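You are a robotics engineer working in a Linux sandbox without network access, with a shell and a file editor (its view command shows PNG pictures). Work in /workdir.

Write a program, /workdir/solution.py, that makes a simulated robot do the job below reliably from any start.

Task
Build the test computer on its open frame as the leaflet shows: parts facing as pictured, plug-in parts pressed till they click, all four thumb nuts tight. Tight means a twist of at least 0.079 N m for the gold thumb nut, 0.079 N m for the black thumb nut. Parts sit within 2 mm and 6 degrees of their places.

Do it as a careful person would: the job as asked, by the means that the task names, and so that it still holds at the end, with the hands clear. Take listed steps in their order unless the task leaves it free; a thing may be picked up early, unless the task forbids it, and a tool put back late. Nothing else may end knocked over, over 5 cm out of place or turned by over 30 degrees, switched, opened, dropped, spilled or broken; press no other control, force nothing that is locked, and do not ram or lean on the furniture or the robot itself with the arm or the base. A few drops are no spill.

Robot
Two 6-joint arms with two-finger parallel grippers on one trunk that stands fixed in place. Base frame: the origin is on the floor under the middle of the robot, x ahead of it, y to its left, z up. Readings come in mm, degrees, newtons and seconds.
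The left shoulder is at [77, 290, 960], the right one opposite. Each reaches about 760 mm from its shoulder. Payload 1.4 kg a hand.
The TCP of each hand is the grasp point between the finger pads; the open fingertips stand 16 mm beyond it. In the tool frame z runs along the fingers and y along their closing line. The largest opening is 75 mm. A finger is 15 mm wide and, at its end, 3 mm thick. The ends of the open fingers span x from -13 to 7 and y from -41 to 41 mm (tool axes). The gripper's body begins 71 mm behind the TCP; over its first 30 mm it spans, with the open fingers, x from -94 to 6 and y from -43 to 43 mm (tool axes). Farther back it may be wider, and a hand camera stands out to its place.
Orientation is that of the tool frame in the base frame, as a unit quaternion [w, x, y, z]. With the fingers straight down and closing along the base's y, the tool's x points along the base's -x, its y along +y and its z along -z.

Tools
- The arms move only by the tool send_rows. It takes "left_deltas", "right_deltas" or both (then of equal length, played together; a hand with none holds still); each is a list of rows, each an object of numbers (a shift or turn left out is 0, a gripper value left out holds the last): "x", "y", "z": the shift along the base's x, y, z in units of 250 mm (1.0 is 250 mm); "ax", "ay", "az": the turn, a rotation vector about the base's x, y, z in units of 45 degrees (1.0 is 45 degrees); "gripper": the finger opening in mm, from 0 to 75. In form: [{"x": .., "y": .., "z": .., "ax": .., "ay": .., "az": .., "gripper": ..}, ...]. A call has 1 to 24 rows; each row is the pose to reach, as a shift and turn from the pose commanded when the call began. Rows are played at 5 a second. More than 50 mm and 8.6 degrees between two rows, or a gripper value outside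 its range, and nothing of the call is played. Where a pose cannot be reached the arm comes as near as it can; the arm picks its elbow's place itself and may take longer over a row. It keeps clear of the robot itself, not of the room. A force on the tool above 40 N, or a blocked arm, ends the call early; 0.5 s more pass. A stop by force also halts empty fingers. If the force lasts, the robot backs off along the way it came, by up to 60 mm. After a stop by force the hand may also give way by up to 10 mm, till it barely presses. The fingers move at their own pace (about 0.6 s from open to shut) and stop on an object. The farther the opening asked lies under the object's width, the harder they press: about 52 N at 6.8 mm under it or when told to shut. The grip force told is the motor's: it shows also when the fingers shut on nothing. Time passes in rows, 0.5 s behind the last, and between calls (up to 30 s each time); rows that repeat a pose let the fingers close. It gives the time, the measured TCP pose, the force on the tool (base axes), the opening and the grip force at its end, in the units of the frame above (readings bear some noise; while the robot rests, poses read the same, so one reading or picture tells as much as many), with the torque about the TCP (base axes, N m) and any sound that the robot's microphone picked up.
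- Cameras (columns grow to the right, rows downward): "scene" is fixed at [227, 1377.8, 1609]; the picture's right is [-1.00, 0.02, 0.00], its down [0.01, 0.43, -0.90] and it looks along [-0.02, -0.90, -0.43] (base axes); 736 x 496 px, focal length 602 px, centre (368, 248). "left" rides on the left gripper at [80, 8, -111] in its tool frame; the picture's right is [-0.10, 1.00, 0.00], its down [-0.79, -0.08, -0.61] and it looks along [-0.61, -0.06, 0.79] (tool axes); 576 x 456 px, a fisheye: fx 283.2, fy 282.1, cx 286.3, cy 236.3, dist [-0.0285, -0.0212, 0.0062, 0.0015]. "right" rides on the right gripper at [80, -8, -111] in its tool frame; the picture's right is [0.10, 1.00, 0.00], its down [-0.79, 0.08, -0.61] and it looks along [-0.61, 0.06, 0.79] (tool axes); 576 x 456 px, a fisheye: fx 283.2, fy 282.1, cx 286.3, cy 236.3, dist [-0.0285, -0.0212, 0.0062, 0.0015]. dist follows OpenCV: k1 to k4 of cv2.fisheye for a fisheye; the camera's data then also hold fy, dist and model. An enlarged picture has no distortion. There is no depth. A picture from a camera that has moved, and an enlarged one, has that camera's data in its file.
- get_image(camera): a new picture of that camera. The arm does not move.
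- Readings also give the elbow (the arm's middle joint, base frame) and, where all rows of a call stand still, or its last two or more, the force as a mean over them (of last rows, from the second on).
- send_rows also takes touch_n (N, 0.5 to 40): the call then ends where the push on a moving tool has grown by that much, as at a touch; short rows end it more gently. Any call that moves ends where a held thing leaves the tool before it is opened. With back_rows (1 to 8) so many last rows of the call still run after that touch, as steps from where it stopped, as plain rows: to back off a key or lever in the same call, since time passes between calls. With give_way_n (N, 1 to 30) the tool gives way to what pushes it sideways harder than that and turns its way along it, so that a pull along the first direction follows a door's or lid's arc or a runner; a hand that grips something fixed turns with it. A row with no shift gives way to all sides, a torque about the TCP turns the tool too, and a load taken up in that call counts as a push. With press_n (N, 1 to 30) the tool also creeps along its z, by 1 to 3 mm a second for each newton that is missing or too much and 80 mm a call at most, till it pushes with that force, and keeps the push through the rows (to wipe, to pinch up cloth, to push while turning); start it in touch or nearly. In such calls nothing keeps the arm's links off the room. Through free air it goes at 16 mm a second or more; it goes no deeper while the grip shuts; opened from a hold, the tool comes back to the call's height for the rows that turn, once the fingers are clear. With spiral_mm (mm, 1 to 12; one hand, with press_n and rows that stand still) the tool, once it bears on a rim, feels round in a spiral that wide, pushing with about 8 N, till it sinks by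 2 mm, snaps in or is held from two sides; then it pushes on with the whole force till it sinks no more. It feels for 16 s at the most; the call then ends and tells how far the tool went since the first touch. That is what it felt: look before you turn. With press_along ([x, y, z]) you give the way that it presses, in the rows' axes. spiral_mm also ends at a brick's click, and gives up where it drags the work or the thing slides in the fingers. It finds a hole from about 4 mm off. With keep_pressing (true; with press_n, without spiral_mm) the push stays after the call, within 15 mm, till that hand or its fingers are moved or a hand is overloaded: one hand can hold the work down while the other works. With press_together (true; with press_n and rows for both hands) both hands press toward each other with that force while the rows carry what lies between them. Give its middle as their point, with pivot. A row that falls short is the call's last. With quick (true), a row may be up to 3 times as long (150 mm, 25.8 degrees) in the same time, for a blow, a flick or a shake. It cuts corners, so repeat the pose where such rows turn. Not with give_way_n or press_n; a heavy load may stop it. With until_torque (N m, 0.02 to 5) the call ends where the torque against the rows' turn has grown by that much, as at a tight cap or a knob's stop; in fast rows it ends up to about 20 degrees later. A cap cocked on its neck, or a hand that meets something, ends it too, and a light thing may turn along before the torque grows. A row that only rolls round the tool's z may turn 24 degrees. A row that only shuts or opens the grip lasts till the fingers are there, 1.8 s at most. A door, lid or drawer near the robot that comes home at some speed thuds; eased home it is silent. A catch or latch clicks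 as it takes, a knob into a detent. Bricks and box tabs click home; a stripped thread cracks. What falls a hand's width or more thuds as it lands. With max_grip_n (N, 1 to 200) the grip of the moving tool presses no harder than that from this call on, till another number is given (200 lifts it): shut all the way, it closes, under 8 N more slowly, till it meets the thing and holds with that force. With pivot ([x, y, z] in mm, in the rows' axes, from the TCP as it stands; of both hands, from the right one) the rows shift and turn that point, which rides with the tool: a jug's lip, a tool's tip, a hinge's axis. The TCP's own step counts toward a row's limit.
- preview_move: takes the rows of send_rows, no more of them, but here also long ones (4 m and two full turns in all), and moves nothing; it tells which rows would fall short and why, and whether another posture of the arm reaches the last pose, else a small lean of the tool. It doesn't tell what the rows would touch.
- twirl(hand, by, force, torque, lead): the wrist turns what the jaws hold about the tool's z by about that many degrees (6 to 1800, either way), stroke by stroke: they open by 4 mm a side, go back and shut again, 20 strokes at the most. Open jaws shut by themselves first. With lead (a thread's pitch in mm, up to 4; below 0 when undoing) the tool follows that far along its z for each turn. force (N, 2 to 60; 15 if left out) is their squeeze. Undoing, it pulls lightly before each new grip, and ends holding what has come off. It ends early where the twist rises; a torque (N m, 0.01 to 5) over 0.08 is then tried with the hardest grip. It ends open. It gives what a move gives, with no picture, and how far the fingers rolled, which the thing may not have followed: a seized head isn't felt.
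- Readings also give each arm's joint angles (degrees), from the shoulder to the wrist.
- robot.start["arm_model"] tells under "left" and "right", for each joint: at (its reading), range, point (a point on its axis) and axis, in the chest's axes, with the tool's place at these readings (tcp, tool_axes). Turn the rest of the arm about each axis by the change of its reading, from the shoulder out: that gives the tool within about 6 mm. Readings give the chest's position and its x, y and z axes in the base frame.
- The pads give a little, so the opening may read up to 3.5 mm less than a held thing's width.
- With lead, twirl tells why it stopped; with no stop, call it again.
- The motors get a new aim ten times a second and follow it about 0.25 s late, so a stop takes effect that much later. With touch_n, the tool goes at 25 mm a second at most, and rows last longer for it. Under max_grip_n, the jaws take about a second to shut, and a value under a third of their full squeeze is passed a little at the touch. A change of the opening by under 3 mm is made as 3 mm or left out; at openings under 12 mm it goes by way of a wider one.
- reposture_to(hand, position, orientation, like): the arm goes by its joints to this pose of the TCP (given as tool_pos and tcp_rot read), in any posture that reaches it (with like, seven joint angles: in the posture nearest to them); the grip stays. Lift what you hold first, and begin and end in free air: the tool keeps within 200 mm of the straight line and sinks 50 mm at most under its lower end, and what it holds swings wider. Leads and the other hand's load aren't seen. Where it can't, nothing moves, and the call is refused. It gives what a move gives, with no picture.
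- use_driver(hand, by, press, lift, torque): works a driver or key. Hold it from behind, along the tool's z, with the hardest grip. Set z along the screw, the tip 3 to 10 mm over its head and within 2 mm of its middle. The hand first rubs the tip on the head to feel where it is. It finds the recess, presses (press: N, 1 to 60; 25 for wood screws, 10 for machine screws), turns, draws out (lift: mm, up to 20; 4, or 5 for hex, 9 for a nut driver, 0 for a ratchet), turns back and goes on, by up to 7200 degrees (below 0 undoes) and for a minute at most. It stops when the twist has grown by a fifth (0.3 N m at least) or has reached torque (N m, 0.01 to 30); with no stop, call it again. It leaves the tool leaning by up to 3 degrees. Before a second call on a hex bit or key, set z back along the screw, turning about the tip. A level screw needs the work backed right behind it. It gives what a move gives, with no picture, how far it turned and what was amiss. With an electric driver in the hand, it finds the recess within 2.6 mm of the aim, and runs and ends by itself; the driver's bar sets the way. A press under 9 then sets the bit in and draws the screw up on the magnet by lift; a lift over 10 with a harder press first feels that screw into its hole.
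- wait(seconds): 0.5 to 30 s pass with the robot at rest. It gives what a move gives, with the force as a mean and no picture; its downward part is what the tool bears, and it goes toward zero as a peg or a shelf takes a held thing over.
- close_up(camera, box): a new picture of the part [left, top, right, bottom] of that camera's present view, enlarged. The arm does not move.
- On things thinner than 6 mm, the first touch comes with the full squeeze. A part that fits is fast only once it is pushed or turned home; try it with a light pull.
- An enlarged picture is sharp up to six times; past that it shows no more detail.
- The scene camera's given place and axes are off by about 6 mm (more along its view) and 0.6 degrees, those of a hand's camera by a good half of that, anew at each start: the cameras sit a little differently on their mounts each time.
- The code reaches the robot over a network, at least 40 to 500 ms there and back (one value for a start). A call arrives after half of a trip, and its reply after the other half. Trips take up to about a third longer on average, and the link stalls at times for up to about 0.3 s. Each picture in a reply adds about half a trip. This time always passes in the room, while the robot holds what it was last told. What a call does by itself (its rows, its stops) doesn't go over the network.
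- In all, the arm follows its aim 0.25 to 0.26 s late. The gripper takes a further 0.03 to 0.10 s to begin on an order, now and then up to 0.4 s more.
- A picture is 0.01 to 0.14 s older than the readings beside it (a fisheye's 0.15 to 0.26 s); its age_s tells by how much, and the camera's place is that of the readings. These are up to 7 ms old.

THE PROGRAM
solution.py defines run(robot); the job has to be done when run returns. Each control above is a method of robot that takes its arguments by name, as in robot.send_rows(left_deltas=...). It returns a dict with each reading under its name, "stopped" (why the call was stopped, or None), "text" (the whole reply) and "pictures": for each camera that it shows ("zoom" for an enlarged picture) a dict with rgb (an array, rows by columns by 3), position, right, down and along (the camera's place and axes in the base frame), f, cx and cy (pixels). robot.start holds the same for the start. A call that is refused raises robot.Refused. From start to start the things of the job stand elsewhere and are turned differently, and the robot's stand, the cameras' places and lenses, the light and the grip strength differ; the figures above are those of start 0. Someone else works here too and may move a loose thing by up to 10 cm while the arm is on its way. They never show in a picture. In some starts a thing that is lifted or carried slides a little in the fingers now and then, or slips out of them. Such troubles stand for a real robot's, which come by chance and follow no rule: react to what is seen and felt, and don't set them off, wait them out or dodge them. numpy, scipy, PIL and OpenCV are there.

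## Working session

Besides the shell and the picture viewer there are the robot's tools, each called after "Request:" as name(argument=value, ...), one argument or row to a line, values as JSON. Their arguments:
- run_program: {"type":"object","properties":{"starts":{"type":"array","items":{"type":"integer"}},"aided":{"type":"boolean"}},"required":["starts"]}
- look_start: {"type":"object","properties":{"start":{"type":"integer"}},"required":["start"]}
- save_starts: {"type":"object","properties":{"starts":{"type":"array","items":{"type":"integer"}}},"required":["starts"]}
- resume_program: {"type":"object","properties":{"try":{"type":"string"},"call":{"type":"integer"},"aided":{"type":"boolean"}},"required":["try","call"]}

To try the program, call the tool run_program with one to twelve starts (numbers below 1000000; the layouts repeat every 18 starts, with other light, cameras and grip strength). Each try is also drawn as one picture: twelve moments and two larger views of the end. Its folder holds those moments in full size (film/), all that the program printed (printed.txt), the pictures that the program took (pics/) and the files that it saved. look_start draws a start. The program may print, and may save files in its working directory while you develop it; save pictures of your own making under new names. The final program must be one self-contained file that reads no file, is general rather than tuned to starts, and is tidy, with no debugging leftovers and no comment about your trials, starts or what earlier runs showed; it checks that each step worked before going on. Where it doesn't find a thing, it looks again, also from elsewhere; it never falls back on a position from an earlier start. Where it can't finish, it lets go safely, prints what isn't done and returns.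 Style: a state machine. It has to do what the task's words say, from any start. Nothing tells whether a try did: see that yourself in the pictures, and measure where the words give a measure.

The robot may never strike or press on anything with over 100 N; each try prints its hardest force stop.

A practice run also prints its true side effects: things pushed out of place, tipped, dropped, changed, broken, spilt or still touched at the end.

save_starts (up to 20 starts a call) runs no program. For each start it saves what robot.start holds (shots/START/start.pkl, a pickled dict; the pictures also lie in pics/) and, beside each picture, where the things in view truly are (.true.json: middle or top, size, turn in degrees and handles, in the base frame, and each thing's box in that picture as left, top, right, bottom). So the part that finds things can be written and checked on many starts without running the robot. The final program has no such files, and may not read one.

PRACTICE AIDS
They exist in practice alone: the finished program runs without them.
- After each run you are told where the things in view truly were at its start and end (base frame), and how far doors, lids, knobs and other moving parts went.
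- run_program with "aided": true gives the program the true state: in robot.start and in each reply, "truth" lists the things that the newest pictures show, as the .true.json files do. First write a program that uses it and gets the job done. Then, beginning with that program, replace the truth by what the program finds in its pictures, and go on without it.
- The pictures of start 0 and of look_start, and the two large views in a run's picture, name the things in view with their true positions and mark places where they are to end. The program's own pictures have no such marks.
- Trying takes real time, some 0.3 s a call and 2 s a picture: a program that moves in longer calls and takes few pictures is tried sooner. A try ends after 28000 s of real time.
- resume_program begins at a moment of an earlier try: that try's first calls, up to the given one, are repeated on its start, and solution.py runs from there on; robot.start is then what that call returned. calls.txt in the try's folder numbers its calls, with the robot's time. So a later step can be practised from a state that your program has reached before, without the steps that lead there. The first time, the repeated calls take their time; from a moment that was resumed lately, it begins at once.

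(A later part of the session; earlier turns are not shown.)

```bash
cd /workdir; cat src/i_skills.py
```

```text
# ---------------------------------------------------------------------- goals

class Seat:
    """Where a part belongs. rim: how far above it the part meets its socket. early: how far above it to let go.
    lee: how far toward the near side to come down, so as to pass a tall neighbour."""

    good_enough = 10.0

    def __init__(self, computer, name, local, rim, way="laid", early=0.0, lee=0.0):
        self.computer, self.name, self.local, self.rim, self.early, self.lee = computer, name, local, rim, early, lee
        self.screwed, self.plugged = way == "screwed", way == "plugged"
        self.forces = () if early else (6, 12, 18, 23, 27) if self.plugged else (5,)
        self.snug, self.fast, self.presses = False, False, 0

    def poses(self, kind):
        count = 24 if kind.repeats > 4 else kind.repeats
        return np.array([self.computer.pose @ self.local @ pose(axes=rz(360 * k / count)) for k in range(count)])

    def options(self, planner, thing, grasps):
        """The poses that count as seated, with the cost and finger room for each arm and grasp."""
        places = self.poses(thing.kind)
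        released = np.array([raised(place, 3.5 if self.screwed else self.early) for place in places])
        relief = planner.scene.relief(thing, extra=[(thing.shape, released[0])])
        costs, rooms = planner.standing_costs(grasps, released, relief, 3.0, 2.0)
        if self.screwed:
            turning = np.maximum.accumulate([np.roll(costs, steps, axis=0) for steps in range(7)])
            costs = np.minimum(turning[6], turning[3] + 8.0)
        return places, costs, rooms


class Aside:
    """Any free place on the bench outside a banned region."""

    good_enough = 40.0

    def __init__(self, banned):
        self.banned = banned

    def options(self, planner, thing, grasps):
        relief = planner.scene.relief(thing)
        places = planner.bench_places(thing.kind, relief, thing.kind.stands[0], self.banned)
        costs, rooms = planner.taking_costs(grasps, places, relief, relief)
        return places, costs + 6.0 * (places[:, 2, 2] < 0.9)[:, None, None], rooms


def seats(computer):
    """The leaflet's steps in their order."""
    def on_board(x, y, z):
        return pose(np.add(BOARD_ON_FRAME, (x, y, z)))

    x, y = CPU_AT
    steps = [("mainboard", on_board(0, 0, 0), 9.3),
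             *(("gold nut", on_board(-HOLE_SPREAD, side * HOLE_SPREAD, 0), 7.7, "screwed", 8.5) for side in (1, -1)),
             ("processor", on_board(x, y, 3.8), 2.0),
             ("contact frame", on_board(x, y, 5.9), 13.7),
             ("heat sink", on_board(-13, 53, 1), 3.8, "plugged"),
             *(("black nut", on_board(x, y + side * STUD_SPREAD, 12.9), 6.7, "screwed", 6.5) for side in (1, -1)),
             ("power module", on_board(-4, -76, 1), 9.9, "plugged"),
             *(("memory", on_board(slot, 0, 1), 5.9, "plugged") for slot in (-44, -63)),
             ("cooler", on_board(x, y, 7.6), 5.3, "plugged"),
             ("fan", on_board(x + CRADLE_AT[0], y, 7.6 + CRADLE_AT[2] + 40), 18.0, "plugged", 10.0, 6.0),
             ("button", pose((-62, -99, PLATE_TOP)), 5.2, "plugged"),
             ("drive", pose((35, -101, PLATE_TOP + 1)), 21.0, "plugged"),
             ("card", on_board(16, 76, 1), 9.3, "plugged")]
    return [Seat(computer, *step) for step in steps]


# --------------------------------------------------------------------- skills

OUTLOOKS = (((400, 430, 1000), 10, 5), ((400, 150, 1000), -20, 5), ((500, 130, 990), -25, 20), ((520, 380, 990), -15, 20))
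NOOKS = (((370, 300, 950), 0, -12), ((600, 220, 935), -10, 30), ((370, 150, 945), -45, -8), ((570, 70, 935), -30, 30),
         ((400, 400, 945), 45, 0), ((600, 400, 935), 10, 30))


class Skills:
    """What the hands can do, each with a check that it worked."""

    def __init__(self, scene):
        self.scene, self.planner, self.arms = scene, Planner(scene), scene.arms

    # ---- moving and looking

    def other(self, arm):
        return self.arms[arm is self.arms[0]]

    def travel(self, arm, q):
        arm.watching = False
        if self.scene.bench.local is None or not arm.oriented:
            arm.follow([q])
        else:
            arm.follow(self.planner.way(arm, q), 40.0 if arm.load is None else 30.0)

    def go(self, arm, tool):
        self.travel(arm, within_range(arm.calibration.exact(tool)))

    def park(self, arm):
        if np.abs(arm.goal - arm.resting).max() > 1.0:
            self.travel(arm, arm.resting)

    def make_way(self, arm):
        """Sends the other arm out of the way."""
        self.park(self.other(arm))

    def look_from(self, arm, outlook, first=False):
        (x, y, z), yaw, pitch = outlook
        mirror = arm.chain.mirror
        self.make_way(arm)
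        if self.scene.bench.local is not None:
            ground = self.scene.relief().maps[-1].take(Relief.cells(np.array([x, y * mirror])))
            z = max(z, ground + 45.0 + 2.0 * (0 if arm.load is None else arm.load.shape.radius))
        self.travel(arm, within_range(arm.chain.joints(pose((x, y * mirror, z), hand_axes(yaw * mirror, pitch)))))
        if arm.load is None and arm.opening < 70:
            arm.grip(75)
        if not arm.oriented:
            self.scene.calibrate(arm)
        if first:
            self.scene.orient(arm)
        if arm.oriented:
            self.scene.scan(arm)

    def look_over(self, thing, swing):
        """Scans the surroundings of the place where a thing was lost with the nearer hand."""
        point = thing.last[:3, 3]
        arm = min(self.arms, key=lambda arm: norm((point - arm.chain.base)[:2]))
        way = (point - arm.chain.base) * (1, 1, 0)
        x, y, _ = arm.chain.base + unit(way) * np.clip(norm(way), 330, 500)
        yaw, pitch = math.degrees(math.atan2(way[1], way[0])) + swing, np.interp(norm(way), (420, 600), (5, 22))
        self.look_from(arm, ((max(x, 330), y * arm.chain.mirror, BENCH_TOP + 195), yaw * arm.chain.mirror, pitch))
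        if thing.local is None:
            self.scene.look_back(arm, thing)

    def get_clear(self, arm):
        """Brings a hand up out of whatever it was at, and finds out whether it still holds its load."""
        if arm.load is not None:
            arm.grip(0)
            if arm.opening < arm.load.width - 4.5:
                self.lose(arm)
        if arm.load is None and 3 < arm.opening < 70:
            arm.grip(arm.opening + 5)
        inward = unit((arm.chain.base - arm.tool[:3, 3]) * (1, 1, 0))
        for way in (UP, -arm.tool[:3, 2], unit(UP + inward)) if arm.tool[2, 3] < BENCH_TOP + 185 else ():
            with contextlib.suppress(Trouble):
                return arm.slide(shifted(arm.tool, 45.0 * way), 8.0)

    def lay_down(self, arm):
        """Leaves a held thing on a free place, as it lies best or else as it is held."""
        thing = arm.load
        move = self.planner.plan(thing, Aside(None))
        if move is None or move.action == "hand_over":
            spots = self.planner.free_spots(self.scene.relief(), thing.shape.radius)
            spot = min(spots, key=lambda spot: norm(spot - arm.chain.base), default=thing.middle * (1, 1, 0) + BENCH_TOP * UP)
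            lowest = apply(thing.pose, thing.shape.corners)[:, 2].min()
            place = shifted(thing.pose, spot - (*thing.middle[:2], lowest))
            move = Move("put_down", arm, inverse(thing.local), thing.width, place, thing.width + 12, 0.0)
        self.put_down(move)

    # ---- taking and leaving

    def pick(self, move, thing):
        """Takes a thing up, unless it turns out to lie otherwise than planned."""
        arm, scene = move.arm, self.scene
        self.make_way(arm)
        arm.grip(move.opening)
        self.go(arm, thing.pose @ move.grasp @ backed(STAND_OFF))
        if not self.find_again(arm, thing):
            return
        grasp = one_grasp(thing.kind, move.grasp, move.width)
        costs, rooms = self.planner.standing_costs(grasp, scene.grounded(thing)[None], scene.relief(thing), steep=0.0)
        if not np.isfinite(costs[0, self.arms.index(arm), 0]):
            return
        if abs(move.width + 2 * Relief.GAPS[rooms[0, 0]] - move.opening) > 1:
            arm.grip(move.width + 2 * Relief.GAPS[rooms[0, 0]])
        self.close_on(arm, thing, move.grasp, move.width)
        arm.slide(raised(arm.tool, 35.0), 8.0)
        self.check_hold(arm)

    def headroom(self, thing, grasp):
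        """How far to raise a grasp so that the fingers are over the thing."""
        tips = apply(thing.pose @ grasp, (0, 0, TIP))
        return max(apply(thing.pose, thing.shape.corners)[:, 2].max() - tips[2] + 18.0, 35.0)

    def close_on(self, arm, thing, grasp, width):
        """Brings the open fingers round a thing and takes it."""
        before, near = (thing.pose @ grasp @ backed(distance) for distance in (32.0, 12.0))
        arm.follow(arm.line(arm.tool, before) + arm.line(before, near), 12.0)
        self.pinch(arm, thing, grasp, width, -10.0 * near[:3, 2])
        held = inverse(thing.pose) @ arm.tool
        square = turn(np.degrees(np.cross(held[:3, 1], grasp[:3, 1]))) if thing.kind.repeats <= 4 else np.eye(3)
        held = pose(held[:3, 3] + grasp[:3, 1] * ((grasp[:3, 3] - held[:3, 3]) @ grasp[:3, 1]), square @ held[:3, :3])
        thing.put(inverse(held), variances((1.1, 0.4, 1.0, 1.0, 1.5, 1.0)), arm)
        arm.load, thing.width = thing, width

    def pinch(self, arm, thing, grasp, width, back):
        depth, blocked = min(1.0, 0.06 * np.ptp(thing.shape.corners, axis=0).min() + 0.3), 0
        for attempt in range(7):
            arm.approach(thing.pose @ grasp, back)
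            if attempt == 0 and not self.scene.look_at(arm, thing, STILL, SLIPPED if thing.hand else NUDGED):
                raise Trouble(f"the {thing.name} is not between the fingers")
            miss = (inverse(thing.pose @ grasp) @ arm.tool)[:3, 3]
            trace("close_on miss", miss)
            if np.all(np.abs(miss) < np.array([1.5, 1.5, depth]) * (1 + 0.15 * attempt)):
                break
            if miss[2] < -4.5:
                blocked += 1
                if blocked == 3:
                    raise Trouble(f"the fingers do not get round the {thing.name}")
                above = grasp @ backed(4.0 - miss[2])
                self.settle(arm, lambda: thing.pose @ above, back)
                self.scene.look_at(arm, thing, UNSURE if thing.hand else SETTLED)
        arm.grip(0)
        trace("gripped", arm.opening, width)
        if not -4.0 < arm.opening - width < 2.5:
            arm.grip(width + 12)
            raise Trouble(f"the fingers shut to {arm.opening:.0f} mm on the {thing.name}")

    def check_hold(self, arm):
        thing = arm.load
        if arm.opening < thing.width - 4.5:
            raise Trouble(f"the {thing.name} slipped out of the fingers")

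    def lose(self, arm):
        arm.load.forget()
        arm.load = None

    def let_go(self, arm, opening, spread=(1.0, 1.0, 1.0, 1.5, 1.5, 2.0)):
        thing, place = arm.load, arm.load.pose
        arm.grip(opening)
        thing.put(place, variances(spread))
        arm.load = None

    def put_down(self, move):
        arm, thing = move.arm, move.arm.load
        self.make_way(arm)
        self.go(arm, raised(move.place, 22.0) @ inverse(thing.local))
        self.check_hold(arm)
        self.scene.look_at(arm, thing, SLIDING, SLIPPED)
        arm.approach(raised(move.place, 4.0) @ inverse(thing.local), 10.0 * UP)
        arm.slide(raised(move.place, -2.5) @ inverse(thing.local), 2.5)
        self.ease(arm)
        self.let_go(arm, move.opening)
        thing.local = settled(thing.kind, thing.local, apply(move.place, thing.shape.corners)[:, 2].min())
        arm.slide(raised(arm.tool @ backed(STAND_OFF), 3.0), 8.0)

    def hand_over(self, move, thing):
        giver, taker, scene = thing.hand, move.arm, self.scene
        self.make_way(giver)
        self.go(giver, move.place @ inverse(thing.local))
        self.check_hold(giver)
        scene.look_at(giver, thing, SLIDING, SLIPPED)
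        taker.grip(move.opening)
        self.go(taker, thing.pose @ move.grasp @ backed(STAND_OFF))
        if not scene.look_at(taker, thing, UNSURE, SLIPPED):
            raise Trouble(f"the {taker.side} hand does not see the {thing.name} in the other one")
        width = thing.width
        self.close_on(taker, thing, move.grasp, move.width)
        giver.load = None
        taker.slide(taker.tool)
        giver.grip(width + 14)
        giver.slide(giver.tool @ backed(STAND_OFF), 10.0)
        self.park(giver)
        self.check_hold(taker)

    def draw(self, move):
        """Draws the frame along by one of its studs, taking some of its weight."""
        arm, scene, frame = move.arm, self.scene, self.scene.computer
        self.make_way(arm)
        self.go(arm, raised(frame.pose @ move.grasp, 35.0))
        if not scene.look_at(arm, frame, STANDING, NUDGED):
            frame.forget()
            raise Trouble("the frame is not where it was")
        arm.grip(move.opening)
        arm.slide(raised(frame.pose @ move.grasp, 12.0))
        self.pinch(arm, frame, move.grasp, move.width, 10.0 * UP)
        start, tips = arm.tool, (0, 0, TIP - 4)
        with contextlib.suppress(Trouble):
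            arm.haul(arm.line(start, shifted(start, move.shift)), 10.0 * unit(move.shift) + 8.0 * UP, tips)
        trace("drawn", move.shift, apply(arm.tool, tips) - apply(start, tips), gap(start, arm.tool), arm.force, arm.opening)
        arm.push(arm.tool, np.zeros(3), tips)
        shift = (apply(arm.tool, tips) - apply(start, tips)) * (1, 1, 0)
        stud = min(STUDS, key=lambda stud: norm(move.grasp[:2, 3] - stud))
        frame.put(towed(frame, apply(frame.pose, (*stud, 0)), shift)[-1], variances((6, 6, 0.2, 0.1, 0.1, 5)))
        arm.grip(move.opening)
        self.withdraw(arm, 60.0)
        arm.grip(75)
        if not scene.measure(arm, scene.picture(arm), frame):
            frame.forget()

    def drag(self, move, thing):
        """Slides a thing along under the fingertips."""
        arm, tips, force = move.arm, np.array([0.0, 0.0, TIP]), 4.0 if thing.shape.radius < 20 else 6.0
        self.make_way(arm)
        arm.grip(move.opening)
        self.go(arm, raised(thing.pose @ move.grasp, 30.0))
        if not self.find_again(arm, thing):
            return
        self.settle(arm, lambda: raised(thing.pose @ move.grasp, 4.0), 10.0 * UP)
        arm.slide(raised(thing.pose @ move.grasp, -1.0), 2.5)
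        arm.push(arm.tool, -force * UP, tips)
        start, end = arm.tool, move.place @ move.grasp
        end[2, 3] = start[2, 3]
        arm.haul(arm.line(start, end), force * (0.45 * unit(move.shift) - UP), tips)
        trace("dragged", move.shift, apply(arm.tool, tips) - apply(start, tips), arm.force)
        arm.push(arm.tool, np.zeros(3), tips)
        self.withdraw(arm, 45.0)
        thing.put(move.place, variances((8, 8, 1.0, 1.5, 1.5, 10)))
        if not self.scene.look_at(arm, thing, least=0.47):
< truncated lines 309-366 >
...8.0)

    # ---- fitting

    def place(self, seat):
        return self.scene.computer.pose @ seat.local

    def miss(self, thing, seat):
        """The largest sideways error at the lower corners of a part, and their least and greatest height."""
        feet = thing.shape.corners[thing.shape.corners[:, 2] < thing.shape.low[2] + 0.5]
        if thing.kind.repeats > 4:
            feet = feet.mean(0, keepdims=True)
        errors = apply(inverse(self.place(seat)) @ thing.pose, feet) - feet
        return errors[np.hypot(errors[:, 0], errors[:, 1]).argmax(), :2], np.array([errors[:, 2].min(), errors[:, 2].max()])

    def sight_in(self, arm, thing, seat):
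        """Measures a part and the computer in one picture, and again from the side if the other hand is watching."""
        scene, found, seen = self.scene, False, False
        for k, eye in enumerate([arm, self.other(arm)][:1 + self.other(arm).watching] + [arm]):
            if eye is arm and k and found and seen:
                break
            points = apply(thing.pose, thing.shape.corners)
            points = np.vstack([points[points[:, 2] < points[:, 2].min() + 70], self.place(seat)[:3, 3]])
            wide = eye is arm and (thing.shape.radius > 100 or k and not found)
            view = scene.picture(eye) if wide else scene.zoom(eye, points, 22.0 + 12.0 * (eye is arm and k > 0))
            found |= scene.measure(eye, view, scene.computer, STANDING, NUDGED)
            changes = (STANDING, TOPPLED) if thing.hand is None else (SLIDING if eye is arm else UNSURE, SLIPPED)
            seen |= scene.measure(eye, view, thing, *changes)
        if not found:
            scene.computer.forget()
            raise Trouble("the computer is not where it was")
        return seen

    def call_witness(self, thing):
        """Has the idle hand come and watch a held part from the side."""
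        arm = self.other(thing.hand)
        path = None if arm.watching else self.planner.vantage(arm, thing)
        trace("witness", path and path[-1])
        if path is not None:
            if arm.opening < 70:
                arm.grip(75)
            arm.follow(path)
            arm.watching = True

    def watch(self, arm, thing, seat):
        self.check_hold(arm)
        if not self.sight_in(arm, thing, seat):
            raise Trouble(f"the {thing.name} is not seen in the fingers")

    def hover(self, arm, thing, seat):
        """Brings a held part just over its socket."""
        for attempt in range(4):
            arm.approach(raised(self.place(seat), seat.rim + 2.8) @ inverse(thing.local), 10.0 * UP)
            if attempt == 0:
                self.watch(arm, thing, seat)
            across, heights = self.miss(thing, seat)
            trace("hover", across, heights.min(), heights.max(), arm.goal - arm.posture.q)
            if heights.min() > seat.rim + 14.0:
                raise Trouble(f"the {thing.name} is caught on its way down")
            if norm(across) < 1.0 + 0.2 * attempt:
                return

    def lower(self, arm, thing, seat, height):
        """Aims a held part at a height over its place."""
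        arm.slide(raised(self.place(seat), height) @ inverse(thing.local), 2.5)
        trace("lower", *self.miss(thing, seat), arm.force, arm.heard)

    def bear_down(self, arm, thing, seat, force):
        """Presses a held part straight down where it stands."""
        arm.push(arm.tool, -force * UP, apply(thing.local, (0, 0, thing.shape.low[2])))
        trace("bear", force, *self.miss(thing, seat), arm.force, arm.heard)

    def inside(self, thing, seat):
        across, heights = self.miss(thing, seat)
        if seat.rim < 3.0:
            return norm(across) < 1.2 and heights.max() < seat.rim + 0.3
        return norm(across) < 2.2 and heights.max() < seat.rim - min(2.0, 0.35 * seat.rim)

    def carry_to(self, arm, thing, seat):
        self.make_way(arm)
        self.go(arm, self.place(seat) @ pose((-seat.lee, 0, seat.rim + 16.0)) @ inverse(thing.local))
        self.check_hold(arm)
        if thing.width < 18 and thing.shape.radius > 25:
            self.call_witness(thing)
        self.watch(arm, thing, seat)

    def feel_in(self, arm, thing, seat, radius):
        """Lowers a held part into its socket, feeling round for it if it lands on the rim."""
        self.hover(arm, thing, seat)
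        self.lower(arm, thing, seat, seat.rim - 3.0)
        if not self.inside(thing, seat):
            self.bear_down(arm, thing, seat, 4.0)
        if not self.inside(thing, seat):
            foot = apply(thing.local, (0, 0, thing.shape.low[2]))
            arm.stir(raised(self.place(seat), seat.rim - 1.0) @ inverse(thing.local), radius, 4.0, foot)
            trace("stir", *self.miss(thing, seat), arm.force, arm.heard)

    def look_in_touch(self, arm, thing, seat):
        self.call_witness(thing)
        arm.calibration.wander(20.0)
        self.watch(arm, thing, seat)
        arm.calibration.wander(20.0)
        trace("in touch", *self.miss(thing, seat))

    def insert(self, arm, thing, seat, radius):
        """One try at setting a held part into its socket and pressing it home. Gives whether it is in."""
        self.feel_in(arm, thing, seat, radius)
        if not self.inside(thing, seat) and not arm.clicks:
            self.look_in_touch(arm, thing, seat)
        across, heights = self.miss(thing, seat)
        if self.inside(thing, seat):
            self.lower(arm, thing, seat, seat.early - 1.5)
        elif not (seat.plugged and norm(across) < 1.3 and heights.max() < seat.rim - 0.5):
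            return arm.clicks > 0
        limit = arm.strength(arm.posture.q, thing.local[:3, 3])
        for force in np.unique(np.minimum(seat.forces, limit)):
            if not arm.clicks:
                self.bear_down(arm, thing, seat, force)
        self.ease(arm)
        if heights.max() > seat.rim - 2.5 and seat.plugged and not (arm.clicks or seat.early):
            self.look_in_touch(arm, thing, seat)
            return self.inside(thing, seat)
        return True

    def fit(self, move, seat):
        """Sets a held part into its place, presses it till it clicks if it is to, and lets go of it."""
        arm, thing = move.arm, move.arm.load
        self.carry_to(arm, thing, seat)
        arm.clicks = 0
        if not any(self.insert(arm, thing, seat, radius) for radius in (1.5, 2.0, 2.0, 2.5, 3.0)):
            raise Trouble(f"the {thing.name} does not go into its place")
        seat.fast = seat.plugged and arm.clicks > 0
        self.let_go(arm, move.opening)
        self.expect(thing, seat)
        self.withdraw(arm, self.headroom(thing, inverse(thing.pose) @ arm.tool))

    def expect(self, thing, seat):
        """Takes a part that has been let go of to be in its socket."""
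        height = 0.3 * seat.rim * (seat.plugged and not seat.fast)
        thing.put_on(self.scene.computer, raised(seat.local, height), variances((0.4, 0.4, 1.0 + 0.5 * height, 1.0, 1.0, 0.7)))

    def press(self, thing, seat):
        """Sets a part that stands in its socket upright under the fingertips, and presses it until it clicks."""
        arm, touch, opening = self.planner.prod(thing, seat.presses)
        self.make_way(arm)
        self.go(arm, raised(thing.pose @ touch, 25.0))
        self.sight_in(arm, thing, seat)
        arm.grip(opening)
        upright, tips = self.place(seat) @ touch, apply(inverse(touch), thing.kind.crown)
        sway = apply(thing.pose - self.place(seat), thing.kind.crown)
        way = -unit(upright[:3, :3] @ touch[:3, :3].T @ thing.kind.crown)
        self.settle(arm, lambda: raised(shifted(upright, sway), 3.0), 8.0 * UP)
        arm.clicks = 0
        arm.slide(raised(shifted(upright, sway), -1.0), 2.5)
        limit = arm.strength(arm.posture.q, tips)
        with contextlib.suppress(Trouble):
            arm.push(arm.tool, -5.0 * UP, tips)
            arm.haul(arm.line(arm.tool, raised(upright, (arm.tool - upright)[2, 3])), 5.0 * way, tips)
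            for force in np.unique(np.minimum((14, 21, 27, 31, 35), limit)):
                if not arm.clicks:
                    arm.push(raised(upright, (arm.tool - upright)[2, 3]), force * way, tips)
                    trace("press", force, (arm.tool - upright)[:3, 3], turn_of(arm.tool @ inverse(upright)), arm.force, arm.heard)
            if not arm.clicks and seat.presses > 0:
                arm.push(arm.tool, min(46.0, 2.2 * limit) * way, tips, 2)
            elif not arm.clicks and limit < 30:
                arm.lean_on(way, tips)
        seat.fast |= arm.clicks > 0
        arm.push(arm.tool, np.zeros(3), tips, 3)
        self.expect(thing, seat)
        self.withdraw(arm, 25.0)
        return arm

    def settle(self, arm, target, back):
        """Comes to a pose again and again until the hand is close to it."""
        for attempt in range(4):
            arm.approach(target(), back)
            if norm((arm.tool - target())[:2, 3]) < 1.2 + 0.3 * attempt:
                return

    # ---- thumb nuts

    def orbit(self, arm, tool, middle, relief, elbow):
        """How far a hand can go round a vertical axis from a pose: clockwise (below zero) and the other way."""
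        angles = np.arange(-240, 241, 10)
        tools = np.array([turned_about(tool, middle, rz(angle)) for angle in angles])
        q = arm.calibration.roughly(tools)
        free = (leeway(q) > 3) & np.isfinite(self.planner.reach_costs(arm, tools, relief)) & (q[:, 2] > elbow)
        free &= (relief.room(tools, np.full(len(tools), 15.0)) >= 0) & (np.abs(q[:, 5] - q[24, 5]) < np.abs(angles) + 60)
        return angles[(angles <= 0) & ~free].max(initial=-250) + 10, angles[(angles >= 0) & ~free].min(initial=250) - 10

    def start_nut(self, arm, thing, seat):
        """Gets a held nut onto its stud and turns it until it holds against a light pull."""
        for radius in (1.5, 2.0, 2.0, 2.5, 3.0):
            self.feel_in(arm, thing, seat, radius)
            start, middle = arm.tool, thing.pose[:3, 3]
            angle = np.clip(self.orbit(arm, raised(start, 6.0), middle, self.scene.relief(), 25)[0], -120, -40)
            arm.spin(start, angle, 7.0, -4.0 * UP, middle)
            low = self.miss(thing, seat)[1].max()
            arm.push(arm.tool, 6.5 * UP, np.zeros(3))
            high = self.miss(thing, seat)[1].max()
            trace("start nut", angle, low, high, arm.force, arm.opening)
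            self.check_hold(arm)
            if high < low + 4.5:
                return
            self.withdraw(arm, 12.0)
            arm.spin(arm.tool, -angle, 12.0)
        raise Trouble(f"the {thing.name} does not catch its thread")

    def strokes(self, arm, thing, seat):
        """The worth of the handiest stroke round a nut's place, the hand's pose at its end and its angle."""
        middle, relief, options = self.place(seat)[:3, 3], self.scene.relief(thing), []
        way = middle - arm.chain.base
        for pitch, swing in itertools.product((0, 10, 20, 30, 40), (0, 45, -45)):
            axes = hand_axes(math.degrees(math.atan2(way[1], way[0])) + swing, pitch)
            tool = pose(middle + UP * (seat.early + 3.0 + 0.06 * pitch) - axes[:, 2] * (TIP - 3.0), axes)
            first, last = self.orbit(arm, tool, middle, relief, 38)
            options.append((last - first - 1.5 * pitch - 200 * (last - first < 40), turned_about(tool, middle, rz(first)), last - first))
        return max(options, key=lambda option: option[0])

    def fasten(self, move, seat):
        """Starts a held nut on its stud and lets go of it."""
        arm, thing = move.arm, move.arm.load
        self.carry_to(arm, thing, seat)
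        self.start_nut(arm, thing, seat)
        self.ease(arm)
        self.let_go(arm, 21.0)
        self.withdraw(arm, 18.0)

    def tighten(self, thing, seat):
        """Turns a started nut stroke by stroke until the wrist feels it tight, and once more in a short stroke."""
        def worth(option):
            return option[1] + 90 * (gap(option[0].tool, thing.pose)[0] < 60)

        thing.put_on(self.scene.computer, raised(seat.local, 3.0), variances((0.3, 0.3, 2.0, 0.5, 0.5, 1.0)))
        arm, _, end, angle = max(((arm, *self.strokes(arm, thing, seat)) for arm in self.arms), key=worth)
        trace("strokes", arm.side, end[2, 2], angle)
        if angle < 30:
            raise Trouble(f"no hand can go round the {thing.name}")
        end = self.stand_round(arm, thing, seat, end)
        middle = self.place(seat)[:3, 3]
        for _ in range(math.ceil(3400 / angle)):
            stroke, snug = min(angle, 70) if seat.snug else angle, seat.snug
            arm.spin(end, stroke, 22.0, middle=middle, opening=21.0)
            seat.snug = True
            arm.spin(turned_about(end, middle, rz(stroke)), -stroke, 18.0, middle=middle, opening=0.0)
            lag, torque = arm.chain.mirror * (arm.posture.q[5] - arm.aim[5]), -arm.moment @ arm.tool[:3, 2]
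            trace("stroke", lag, torque, arm.opening, (arm.tool - end)[:3, 3], arm.heard)
            if arm.opening < 10.0:
                raise Trouble(f"the fingers have slipped off the {thing.name}")
            seat.snug = lag > 1.15 or lag > 0.8 and torque > 0.1
            if snug and seat.snug:
                seat.fast = True
                arm.grip(21.0)
                self.expect(thing, seat)
                self.withdraw(arm, 25.0)
                return arm
        raise Trouble(f"the {thing.name} does not get tight")

    def stand_round(self, arm, thing, seat, tool):
        """Brings the open fingers round a nut on its stud."""
        local = inverse(self.place(seat)) @ tool
        if gap(arm.tool, thing.pose)[0] < 60 and not seat.snug:
            arm.follow([arm.calibration.exact(raised(tool, 18.0))])
        else:
            self.make_way(arm)
            self.go(arm, raised(tool, 30.0))
            if not self.sight_in(arm, thing, seat):
                seat.snug = False
                thing.forget()
                raise Trouble(f"the {thing.name} has left its stud")
        tool = self.place(seat) @ local
        if abs(arm.opening - 21.0) > 3:
            arm.grip(21.0)
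        arm.approach(raised(tool, 9.0), 9.0 * UP)
        arm.slide(tool, 3.0)
        return tool

    def inspect(self, arm, thing, seat):
        """Looks at a part that has been let go of. Gives its sideways error and its height over its place."""
        arm.grip(75)
        if not self.sight_in(arm, thing, seat):
            return np.inf, np.inf
        across, heights = self.miss(thing, seat)
        trace("inspect", across, heights.min(), heights.max())
        return norm(across), heights.max()

    def join(self, thing, seat):
        """Makes a fitted part one with the computer."""
        computer = self.scene.computer
        computer.shape = joined([(computer.shape, pose()), (thing.shape, seat.local)])
        computer.kind = Kind(computer.shape, GREEN, 0.0, rests=[pose()])
        self.scene.things.remove(thing)
        thing.local = None
```

```bash
cd /workdir; cat src/j_job.py; cat dev/go.py; cat dev/harness.py
```

```text
# ------------------------------------------------------------------- the job

class Job:
    """The build as a state machine. Each state is a method that gives the name of the next one."""

    PATIENCE = 12

    def __init__(self, robot):
        self.robot, self.scene = robot, Scene(robot)
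        self.skills = Skills(self.scene)
        self.planner, self.arms = self.skills.planner, self.scene.arms
        self.steps = seats(self.scene.computer)
        self.goal = self.thing = self.move = self.hand = self.berth = self.failed = None
        self.pulls, self.lookouts, self.coaxings, self.start_afresh = 8, -1, 0, False
        self.state, self.troubles, self.searches, self.shunned = "survey", 0, 0, []

    def advance(self):
        try:
            self.state = getattr(self, self.state)()
        except (Trouble, self.robot.Refused) as trouble:
            print(f"Trouble in '{self.state}': {trouble}")
            self.troubles, self.failed = self.troubles + 1, self.state
            self.state = "recover" if self.troubles < self.PATIENCE else "finish"

    def survey(self):
        for arm in self.arms:
            self.skills.park(arm)
        for arm, outlook in itertools.product(self.arms, OUTLOOKS):
            self.skills.look_from(arm, outlook, first=True)
        return "choose"

    def choose(self):
        """Takes up the next step of the leaflet, once the frame stands within easy reach."""
        if not self.steps:
            return "finish"
        self.goal = self.steps[0]
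        if self.scene.computer.local is None or (self.searches < 3 and self.strays()):
            return "search"
        if self.lookouts < 2 * len(NOOKS) - 1 and len(self.scene.placed()) < len(self.scene.things):
            return "search"
        if self.start_afresh and any(arm.load for arm in self.arms):
            self.goal = Aside(None)
            return self.decide([])
        self.start_afresh = False
        if self.pulls:
            return "arrange"
        things = [thing for thing in self.scene.named(self.goal.name) if thing.local is not None]
        for thing in things:
            if self.goal.screwed and thing.hand is None and gap(thing.pose, self.skills.place(self.goal))[0] < 9:
                self.thing = thing
                return "tighten"
        return self.decide(things) if things else "search"

    def strays(self):
        """The things that have gone missing since they were seen."""
        return [thing for thing in self.scene.things if thing.local is None and thing.last is not None]

    def decide(self, things):
        """Plans for the one of some things that is easiest to bring to the goal."""
        held = [arm.load for arm in self.arms if arm.load is not None]
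        moves = [(self.planner.plan(thing, self.goal, self.shunned), thing) for thing in held or things]
        self.move, self.thing = min(moves, key=lambda entry: entry[0].cost if entry[0] else np.inf)
        trace("choose", self.thing.name, *((self.move.action, self.move.arm.side, self.move.cost, self.move.opening, (self.move.place @ self.move.grasp)[:3, 2], self.move.place[:3, 3]) if self.move else ()))
        return self.move.action if self.move else "coax"

    def arrange(self):
        """Clears the way for the frame and plans the next pull at it."""
        computer = self.scene.computer
        self.berth = self.planner.berth() if self.berth is None else self.berth
        lane = self.planner.lane(self.berth, 22.0)
        things = [thing for thing in self.scene.placed() if thing is not computer and self.scene.is_loose(thing)
                  and lane.distance(apply(thing.pose, thing.shape.corners)).min() <= (-22.0 if thing.shape.radius > 40 else 0.0)]
        if self.planner.remoteness(computer.pose, self.berth) > (25.0 if self.berth[0, 3] < 460 else 12.0) or any(arm.load for arm in self.arms):
            if things and self.troubles < 3 or any(arm.load for arm in self.arms):
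                self.goal = Aside(Relief([(lane, pose()), *self.planner.reserved()]))
                return self.decide(things)
            self.move = self.planner.pull(self.berth)
            trace("pull", gap(computer.pose, self.berth), *((self.move.arm.side, self.move.shift, self.move.grasp[:3, 3]) if self.move else ()))
            if self.move is not None:
                self.pulls -= 1
                return "draw"
        self.pulls = 0
        return "choose"

    def draw(self):
        self.skills.draw(self.move)
        return "choose"

    def search(self):
        """Looks round for what is missing: first where a thing was last, then from another place each time."""
        self.searches += 1
        if self.searches > 44:
            raise Trouble(f"no {self.goal.name} is to be seen")
        if self.strays() and self.searches % 12 in (1, 2):
            self.skills.look_over(self.strays()[0], (0, 50, -50)[self.searches % 3])
        else:
            self.lookouts += 1
            rounds, k = divmod(self.lookouts // 2, len(NOOKS + OUTLOOKS))
            (x, y, z), yaw, pitch = (NOOKS + OUTLOOKS)[k]
            self.skills.look_from(self.arms[self.lookouts % 2], ((x, y - 25 * (rounds % 3), z), yaw + 15 * (rounds % 3), pitch))
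        return "choose"

    def coax(self):
        """Plans for a thing that no grasp fits."""
        self.coaxings += 1
        self.move = Coaxer(self.planner).plan(self.thing) if self.thing.hand is None and self.coaxings < 25 else None
        if self.move is None:
            raise Trouble(f"the {self.thing.name} cannot be got hold of")
        trace("coax", self.thing.name, self.move.action, self.move.arm.side, self.move.cost, self.move.opening, self.move.shift, self.move.place[:3, 3])
        return self.move.action

    def drag(self):
        self.skills.drag(self.move, self.thing)
        return "choose"

    def shove(self):
        self.skills.shove(self.move, self.thing)
        return "choose"

    def tip_up(self):
        self.skills.tip_up(self.move, self.thing)
        return "choose"

    def pick(self):
        self.skills.pick(self.move, self.thing)
        return "choose"

    def put_down(self):
        self.skills.put_down(self.move)
        return "choose"

    def hand_over(self):
        self.skills.hand_over(self.move, self.thing)
        return "choose"

    def deliver(self):
        if isinstance(self.goal, Aside):
            return "put_down"
        self.goal.local, self.hand = inverse(self.scene.computer.pose) @ self.move.place, self.move.arm
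        if self.goal.screwed:
            self.skills.fasten(self.move, self.goal)
            return "tighten"
        self.goal.presses = 0
        self.skills.fit(self.move, self.goal)
        return "check"

    def tighten(self):
        self.hand = self.skills.tighten(self.thing, self.goal)
        return "check"

    def check(self):
        """A part is done when it is seen in its place and, if it is to, has clicked or got tight."""
        seat = self.goal
        across, height = self.skills.inspect(self.hand, self.thing, seat)
        in_socket = across < 3.0 and height < seat.rim + 1.0
        if seat.plugged and in_socket and (not seat.fast and seat.presses < 3 or height > 2.2 and seat.presses < 1):
            return "press"
        if not seat.fast and (across > 2.0 or height > 2.0):
            if across == np.inf:
                self.thing.forget()
            raise Trouble(f"the {self.thing.name} does not sit right")
        if seat.plugged and not seat.fast:
            print(f"Not sure: the {seat.name} is down in its socket, but no click was heard")
        self.skills.join(self.thing, seat)
        self.steps.pop(0)
        self.troubles, self.searches, self.coaxings, self.shunned = 0, 0, 0, []
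        return "choose"

    def press(self):
        self.hand = self.skills.press(self.thing, self.goal)
        self.goal.presses += 1
        return "check"

    def recover(self):
        """Gets the hands clear and has the next try go another way."""
        if self.move is not None and self.failed in ("pick", "hand_over", "draw"):
            self.shunned.append((self.move.arm, self.move.grasp))
        for arm in self.arms:
            self.skills.get_clear(arm)
        self.start_afresh = self.troubles % 2 == 0
        return "choose"

    def finish(self):
        """Leaves the hands empty and clear of everything."""
        for arm in sorted(self.arms, key=lambda arm: arm.load is None):
            with contextlib.suppress(Trouble, self.robot.Refused):
                if self.steps:
                    self.skills.get_clear(arm)
                if arm.load is not None:
                    self.skills.lay_down(arm)
                self.skills.park(arm)
        for step in self.steps:
            print(f"Not done: the {step.name}")


def run(robot):
    job = Job(robot)
    while job.state is not None:
        job.advance()
OPT={}
import re
def start_number():
    m=re.search(r'start(\d+)',os.getcwd()); print('cwd',os.getcwd()); return int(m.group(1)) if m else -1
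DROPS={}; RNG=np.random.default_rng(5); JOB=[None]
_carry=Skills.carry_to
def _carry_to(K,arm,thing,seat):
    if thing.name not in DROPS: return _carry(K,arm,thing,seat)
    if DROPS[thing.name]>0:
        DROPS[thing.name]-=1; K.make_way(arm)
        q=within_range(arm.calibration.exact(K.place(seat)@pose((0,0,seat.rim+16))@inverse(thing.local)))
        rows=arm.timed(arm.commands(K.planner.way(arm,q)),30.); k=RNG.integers(1,max(2,int(.6*len(rows))))
        arm.play(rows[:k]); p=thing.middle
        arm.play(rows[k:k+2]+rows[k+1:k+2],min(75.,arm.opening+14)); arm.goal=arm.posture.q.copy()
        raise Trouble('DROP %s at %s'%(thing.name,p.round()))
    if not OPT.get('only') or thing.name=='mainboard': return _carry(K,arm,thing,seat)
    job=JOB[0]; print('RECOVERED',thing.name); job.steps[:]=[s for s in job.steps if s.name!=thing.name]
    job.troubles,job.searches,job.coaxings,job.shunned=-1,0,0,[]
    K.lay_down(arm); raise Trouble('next')
Skills.carry_to=_carry_to
ALL={'mainboard':1,'gold nut':2,'processor':2,'contact frame':2,'heat sink':2,'black nut':1,'power module':1,'memory':2,'cooler':1,'fan':1,'button':1,'drive':2,'card':2}
def run(robot):
    start_number()
    if 'at' in OPT:
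        robot,job=restore(robot,*(which(robot,OPT['at']) if isinstance(OPT['at'],list) else OPT['at'])); fresh(job)
        if 'state' in OPT: job.state=OPT['state']
        if 'prep' in OPT: OPT['prep'](job)
    else:
        robot=Proxy(robot); job=Job(robot)
    JOB[0]=job
    if 'per' in OPT:
        job.advance(); OPT.update(OPT['per'](job.scene.bench.pose[:2,3],job.scene.computer))
    DROPS.update(OPT.get('drops',{}))
    drive(robot,job,until=OPT.get('until'),stop_on_trouble=OPT.get('stop',False),skip=OPT.get('skip',()),patience=OPT.get('patience',99),cap=OPT.get('cap',5400))
import io, sys, types
class Proxy:
    def __init__(s,robot,n=0): s.t=0; s.text=robot.start.get('text',''); s._r=robot; s.n=n; s.start=robot.start; s.Refused=robot.Refused
    def __getattr__(s,name):
        if name.startswith('_'): raise AttributeError(name)
        f=getattr(s._r,name)
        def g(**k):
            s.n+=1; r=f(**k); s.t=r.get('t',s.t); s.text=r.get('text','')
            h=[l for l in r.get('text','').splitlines() if l.startswith('heard')]
            if h or r.get('stopped') or 'out of reach' in r.get('text',''): print('   #%d %s %s %s'%(s.n,name,h,r.get('stopped')),[l for l in r['text'].splitlines() if 'reach' in l or 'body' in l])
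            return r
        return g
G=globals()
class Pk(pickle.Pickler):
    def persistent_id(s,o):
        if isinstance(o,Proxy): return 'robot'
        if isinstance(o,type) and G.get(o.__name__) is o and o.__module__==G['__name__']: return 'class:'+o.__name__
        if 'Kind' in G and isinstance(o,Kind) and getattr(o,'key',None): return 'kind:'+o.key
        if isinstance(o,np.ndarray) and o.size>200000: return 'none'
        if isinstance(o,Relief): return 'none'
class Up(pickle.Unpickler):
    def persistent_load(s,p):
        if p=='robot': return s.robot
        if p=='none': return None
        if p.startswith('kind:'): return s.kinds[p[5:]]
        return G[p[6:]]
def save(robot,obj,tag=''):
    for n,k in obj.scene.kinds.items(): k.key=n
    with open('ck%04d.pkl'%robot.n,'wb') as f: Pk(f).dump((obj,TR['n']))
    open('ck%04d.txt'%robot.n,'w').write(robot.text)
    print('== checkpoint',robot.n,tag)
def restore(robot,run,call):
    robot=Proxy(robot,call)
    u=Up(open(glob.glob('/workdir/runs/%s*/ck%04d.pkl'%(run,call))[0],'rb')); u.robot=robot; u.kinds=catalogue()
    obj,TR['n']=u.load()
    obj.scene.__dict__.pop('bare',None); obj.scene.bench.shape=joined([(obj.scene.mat,pose()),*trays()])
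    for t in obj.scene.things:
        if getattr(t,'last',None) is not None and t.last.ndim==1: t.last=pose(t.last)
    for o,d in [(obj,dict(failed=None,start_afresh=False,hand=None,lookouts=20,coaxings=0))]+[(t,dict(last=None)) for t in obj.scene.things]+EXTRA(obj):
        for k,v in d.items(): o.__dict__.setdefault(k,v)
    for t in obj.scene.things:
        if t is not obj.scene.computer: t.shape=t.kind.shape
    return robot,obj
import glob
def where(scene):
    for t in scene.things: print('  %-14s'%t.name,None if t.local is None else ((t.middle-scene.bench.pose[:3,3]).round(1).tolist(),round(heading(t.pose)),round(lean(t.pose))),t.seen)
def rel(K,thing,local):
    d=inverse(K.scene.computer.pose@local)@thing.pose; return 'rel %s %s'%(d[:3,3].round(2),turn_of(d).round(1))
def snap(K,A,points,margin=20):
    v=K.scene.zoom(A,points,margin); TR['n']+=1; cv2.imwrite('m%03d.jpg'%TR['n'],np.clip(v.rgb,0,255).astype(np.uint8)[::-1,::-1,::-1]); print('snap',TR['n'])

def drive(robot,job,until=None,stop_on_trouble=True,skip=(),patience=99,cap=4200):
    """runs the state machine with checkpoints"""
    t0=time.time()
    while job.state is not None:
        st=job.state
        if st=='choose' and job.troubles>=patience and job.steps:
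            s=job.steps.pop(0); print('!!!! GIVING UP',s.name); job.troubles,job.searches,job.coaxings,job.shunned,job.start_afresh=0,0,0,[],True
            if s.name=='cooler': job.steps.pop(0)
        while job.state=='choose' and job.steps and job.steps[0].name in skip: job.steps.pop(0)
        if st not in('choose',): save(robot,job,'%s %s t=%.0f real=%.0f'%(st,job.thing and job.thing.name,robot.t,time.time()-t0))
        if until and until(job): return
        if time.time()-t0>cap: print('!!!! TIME CAP'); return
        if st=='recover' and stop_on_trouble: return
        job.advance()
    print('END calls',robot.n,'t',robot.t,'real %.0f'%(time.time()-t0))
def fresh(job,keep=False):
    """new step definitions for a restored job"""
    new=seats(job.scene.computer); n=len(job.steps); 
    new=new[len(new)-n:]
    if n and job.goal is job.steps[0]:
        new[0].local=job.goal.local; new[0].__dict__.update({k:v for k,v in job.goal.__dict__.items() if k in('fast','snug')}); job.goal=new[0]
    job.steps=new

def EXTRA(job): return [(a,dict(watching=False)) for a in job.arms]
def which(robot,options):
    """the (run, call) among some that this resumed start is"""
    best=None
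    for run,call in options:
        lines=open(glob.glob('/workdir/runs/%s*/calls.txt'%run)[0]).read().splitlines()
        t=[float(l.split()[1]) for l in lines if l.split()[0]==str(call)]
        f=glob.glob('/workdir/runs/%s*/ck%04d.txt'%(run,call))
        if 't' in robot.start and t: d=abs(robot.start['t']-t[0])
        elif f:
            import difflib; d=1-difflib.SequenceMatcher(None,open(f[0]).read(),robot.start.get('text','')).ratio()
        else: d=50
        if best is None or d<best[0]: best=d,run,call
    print('resuming',best); return best[1:]
```

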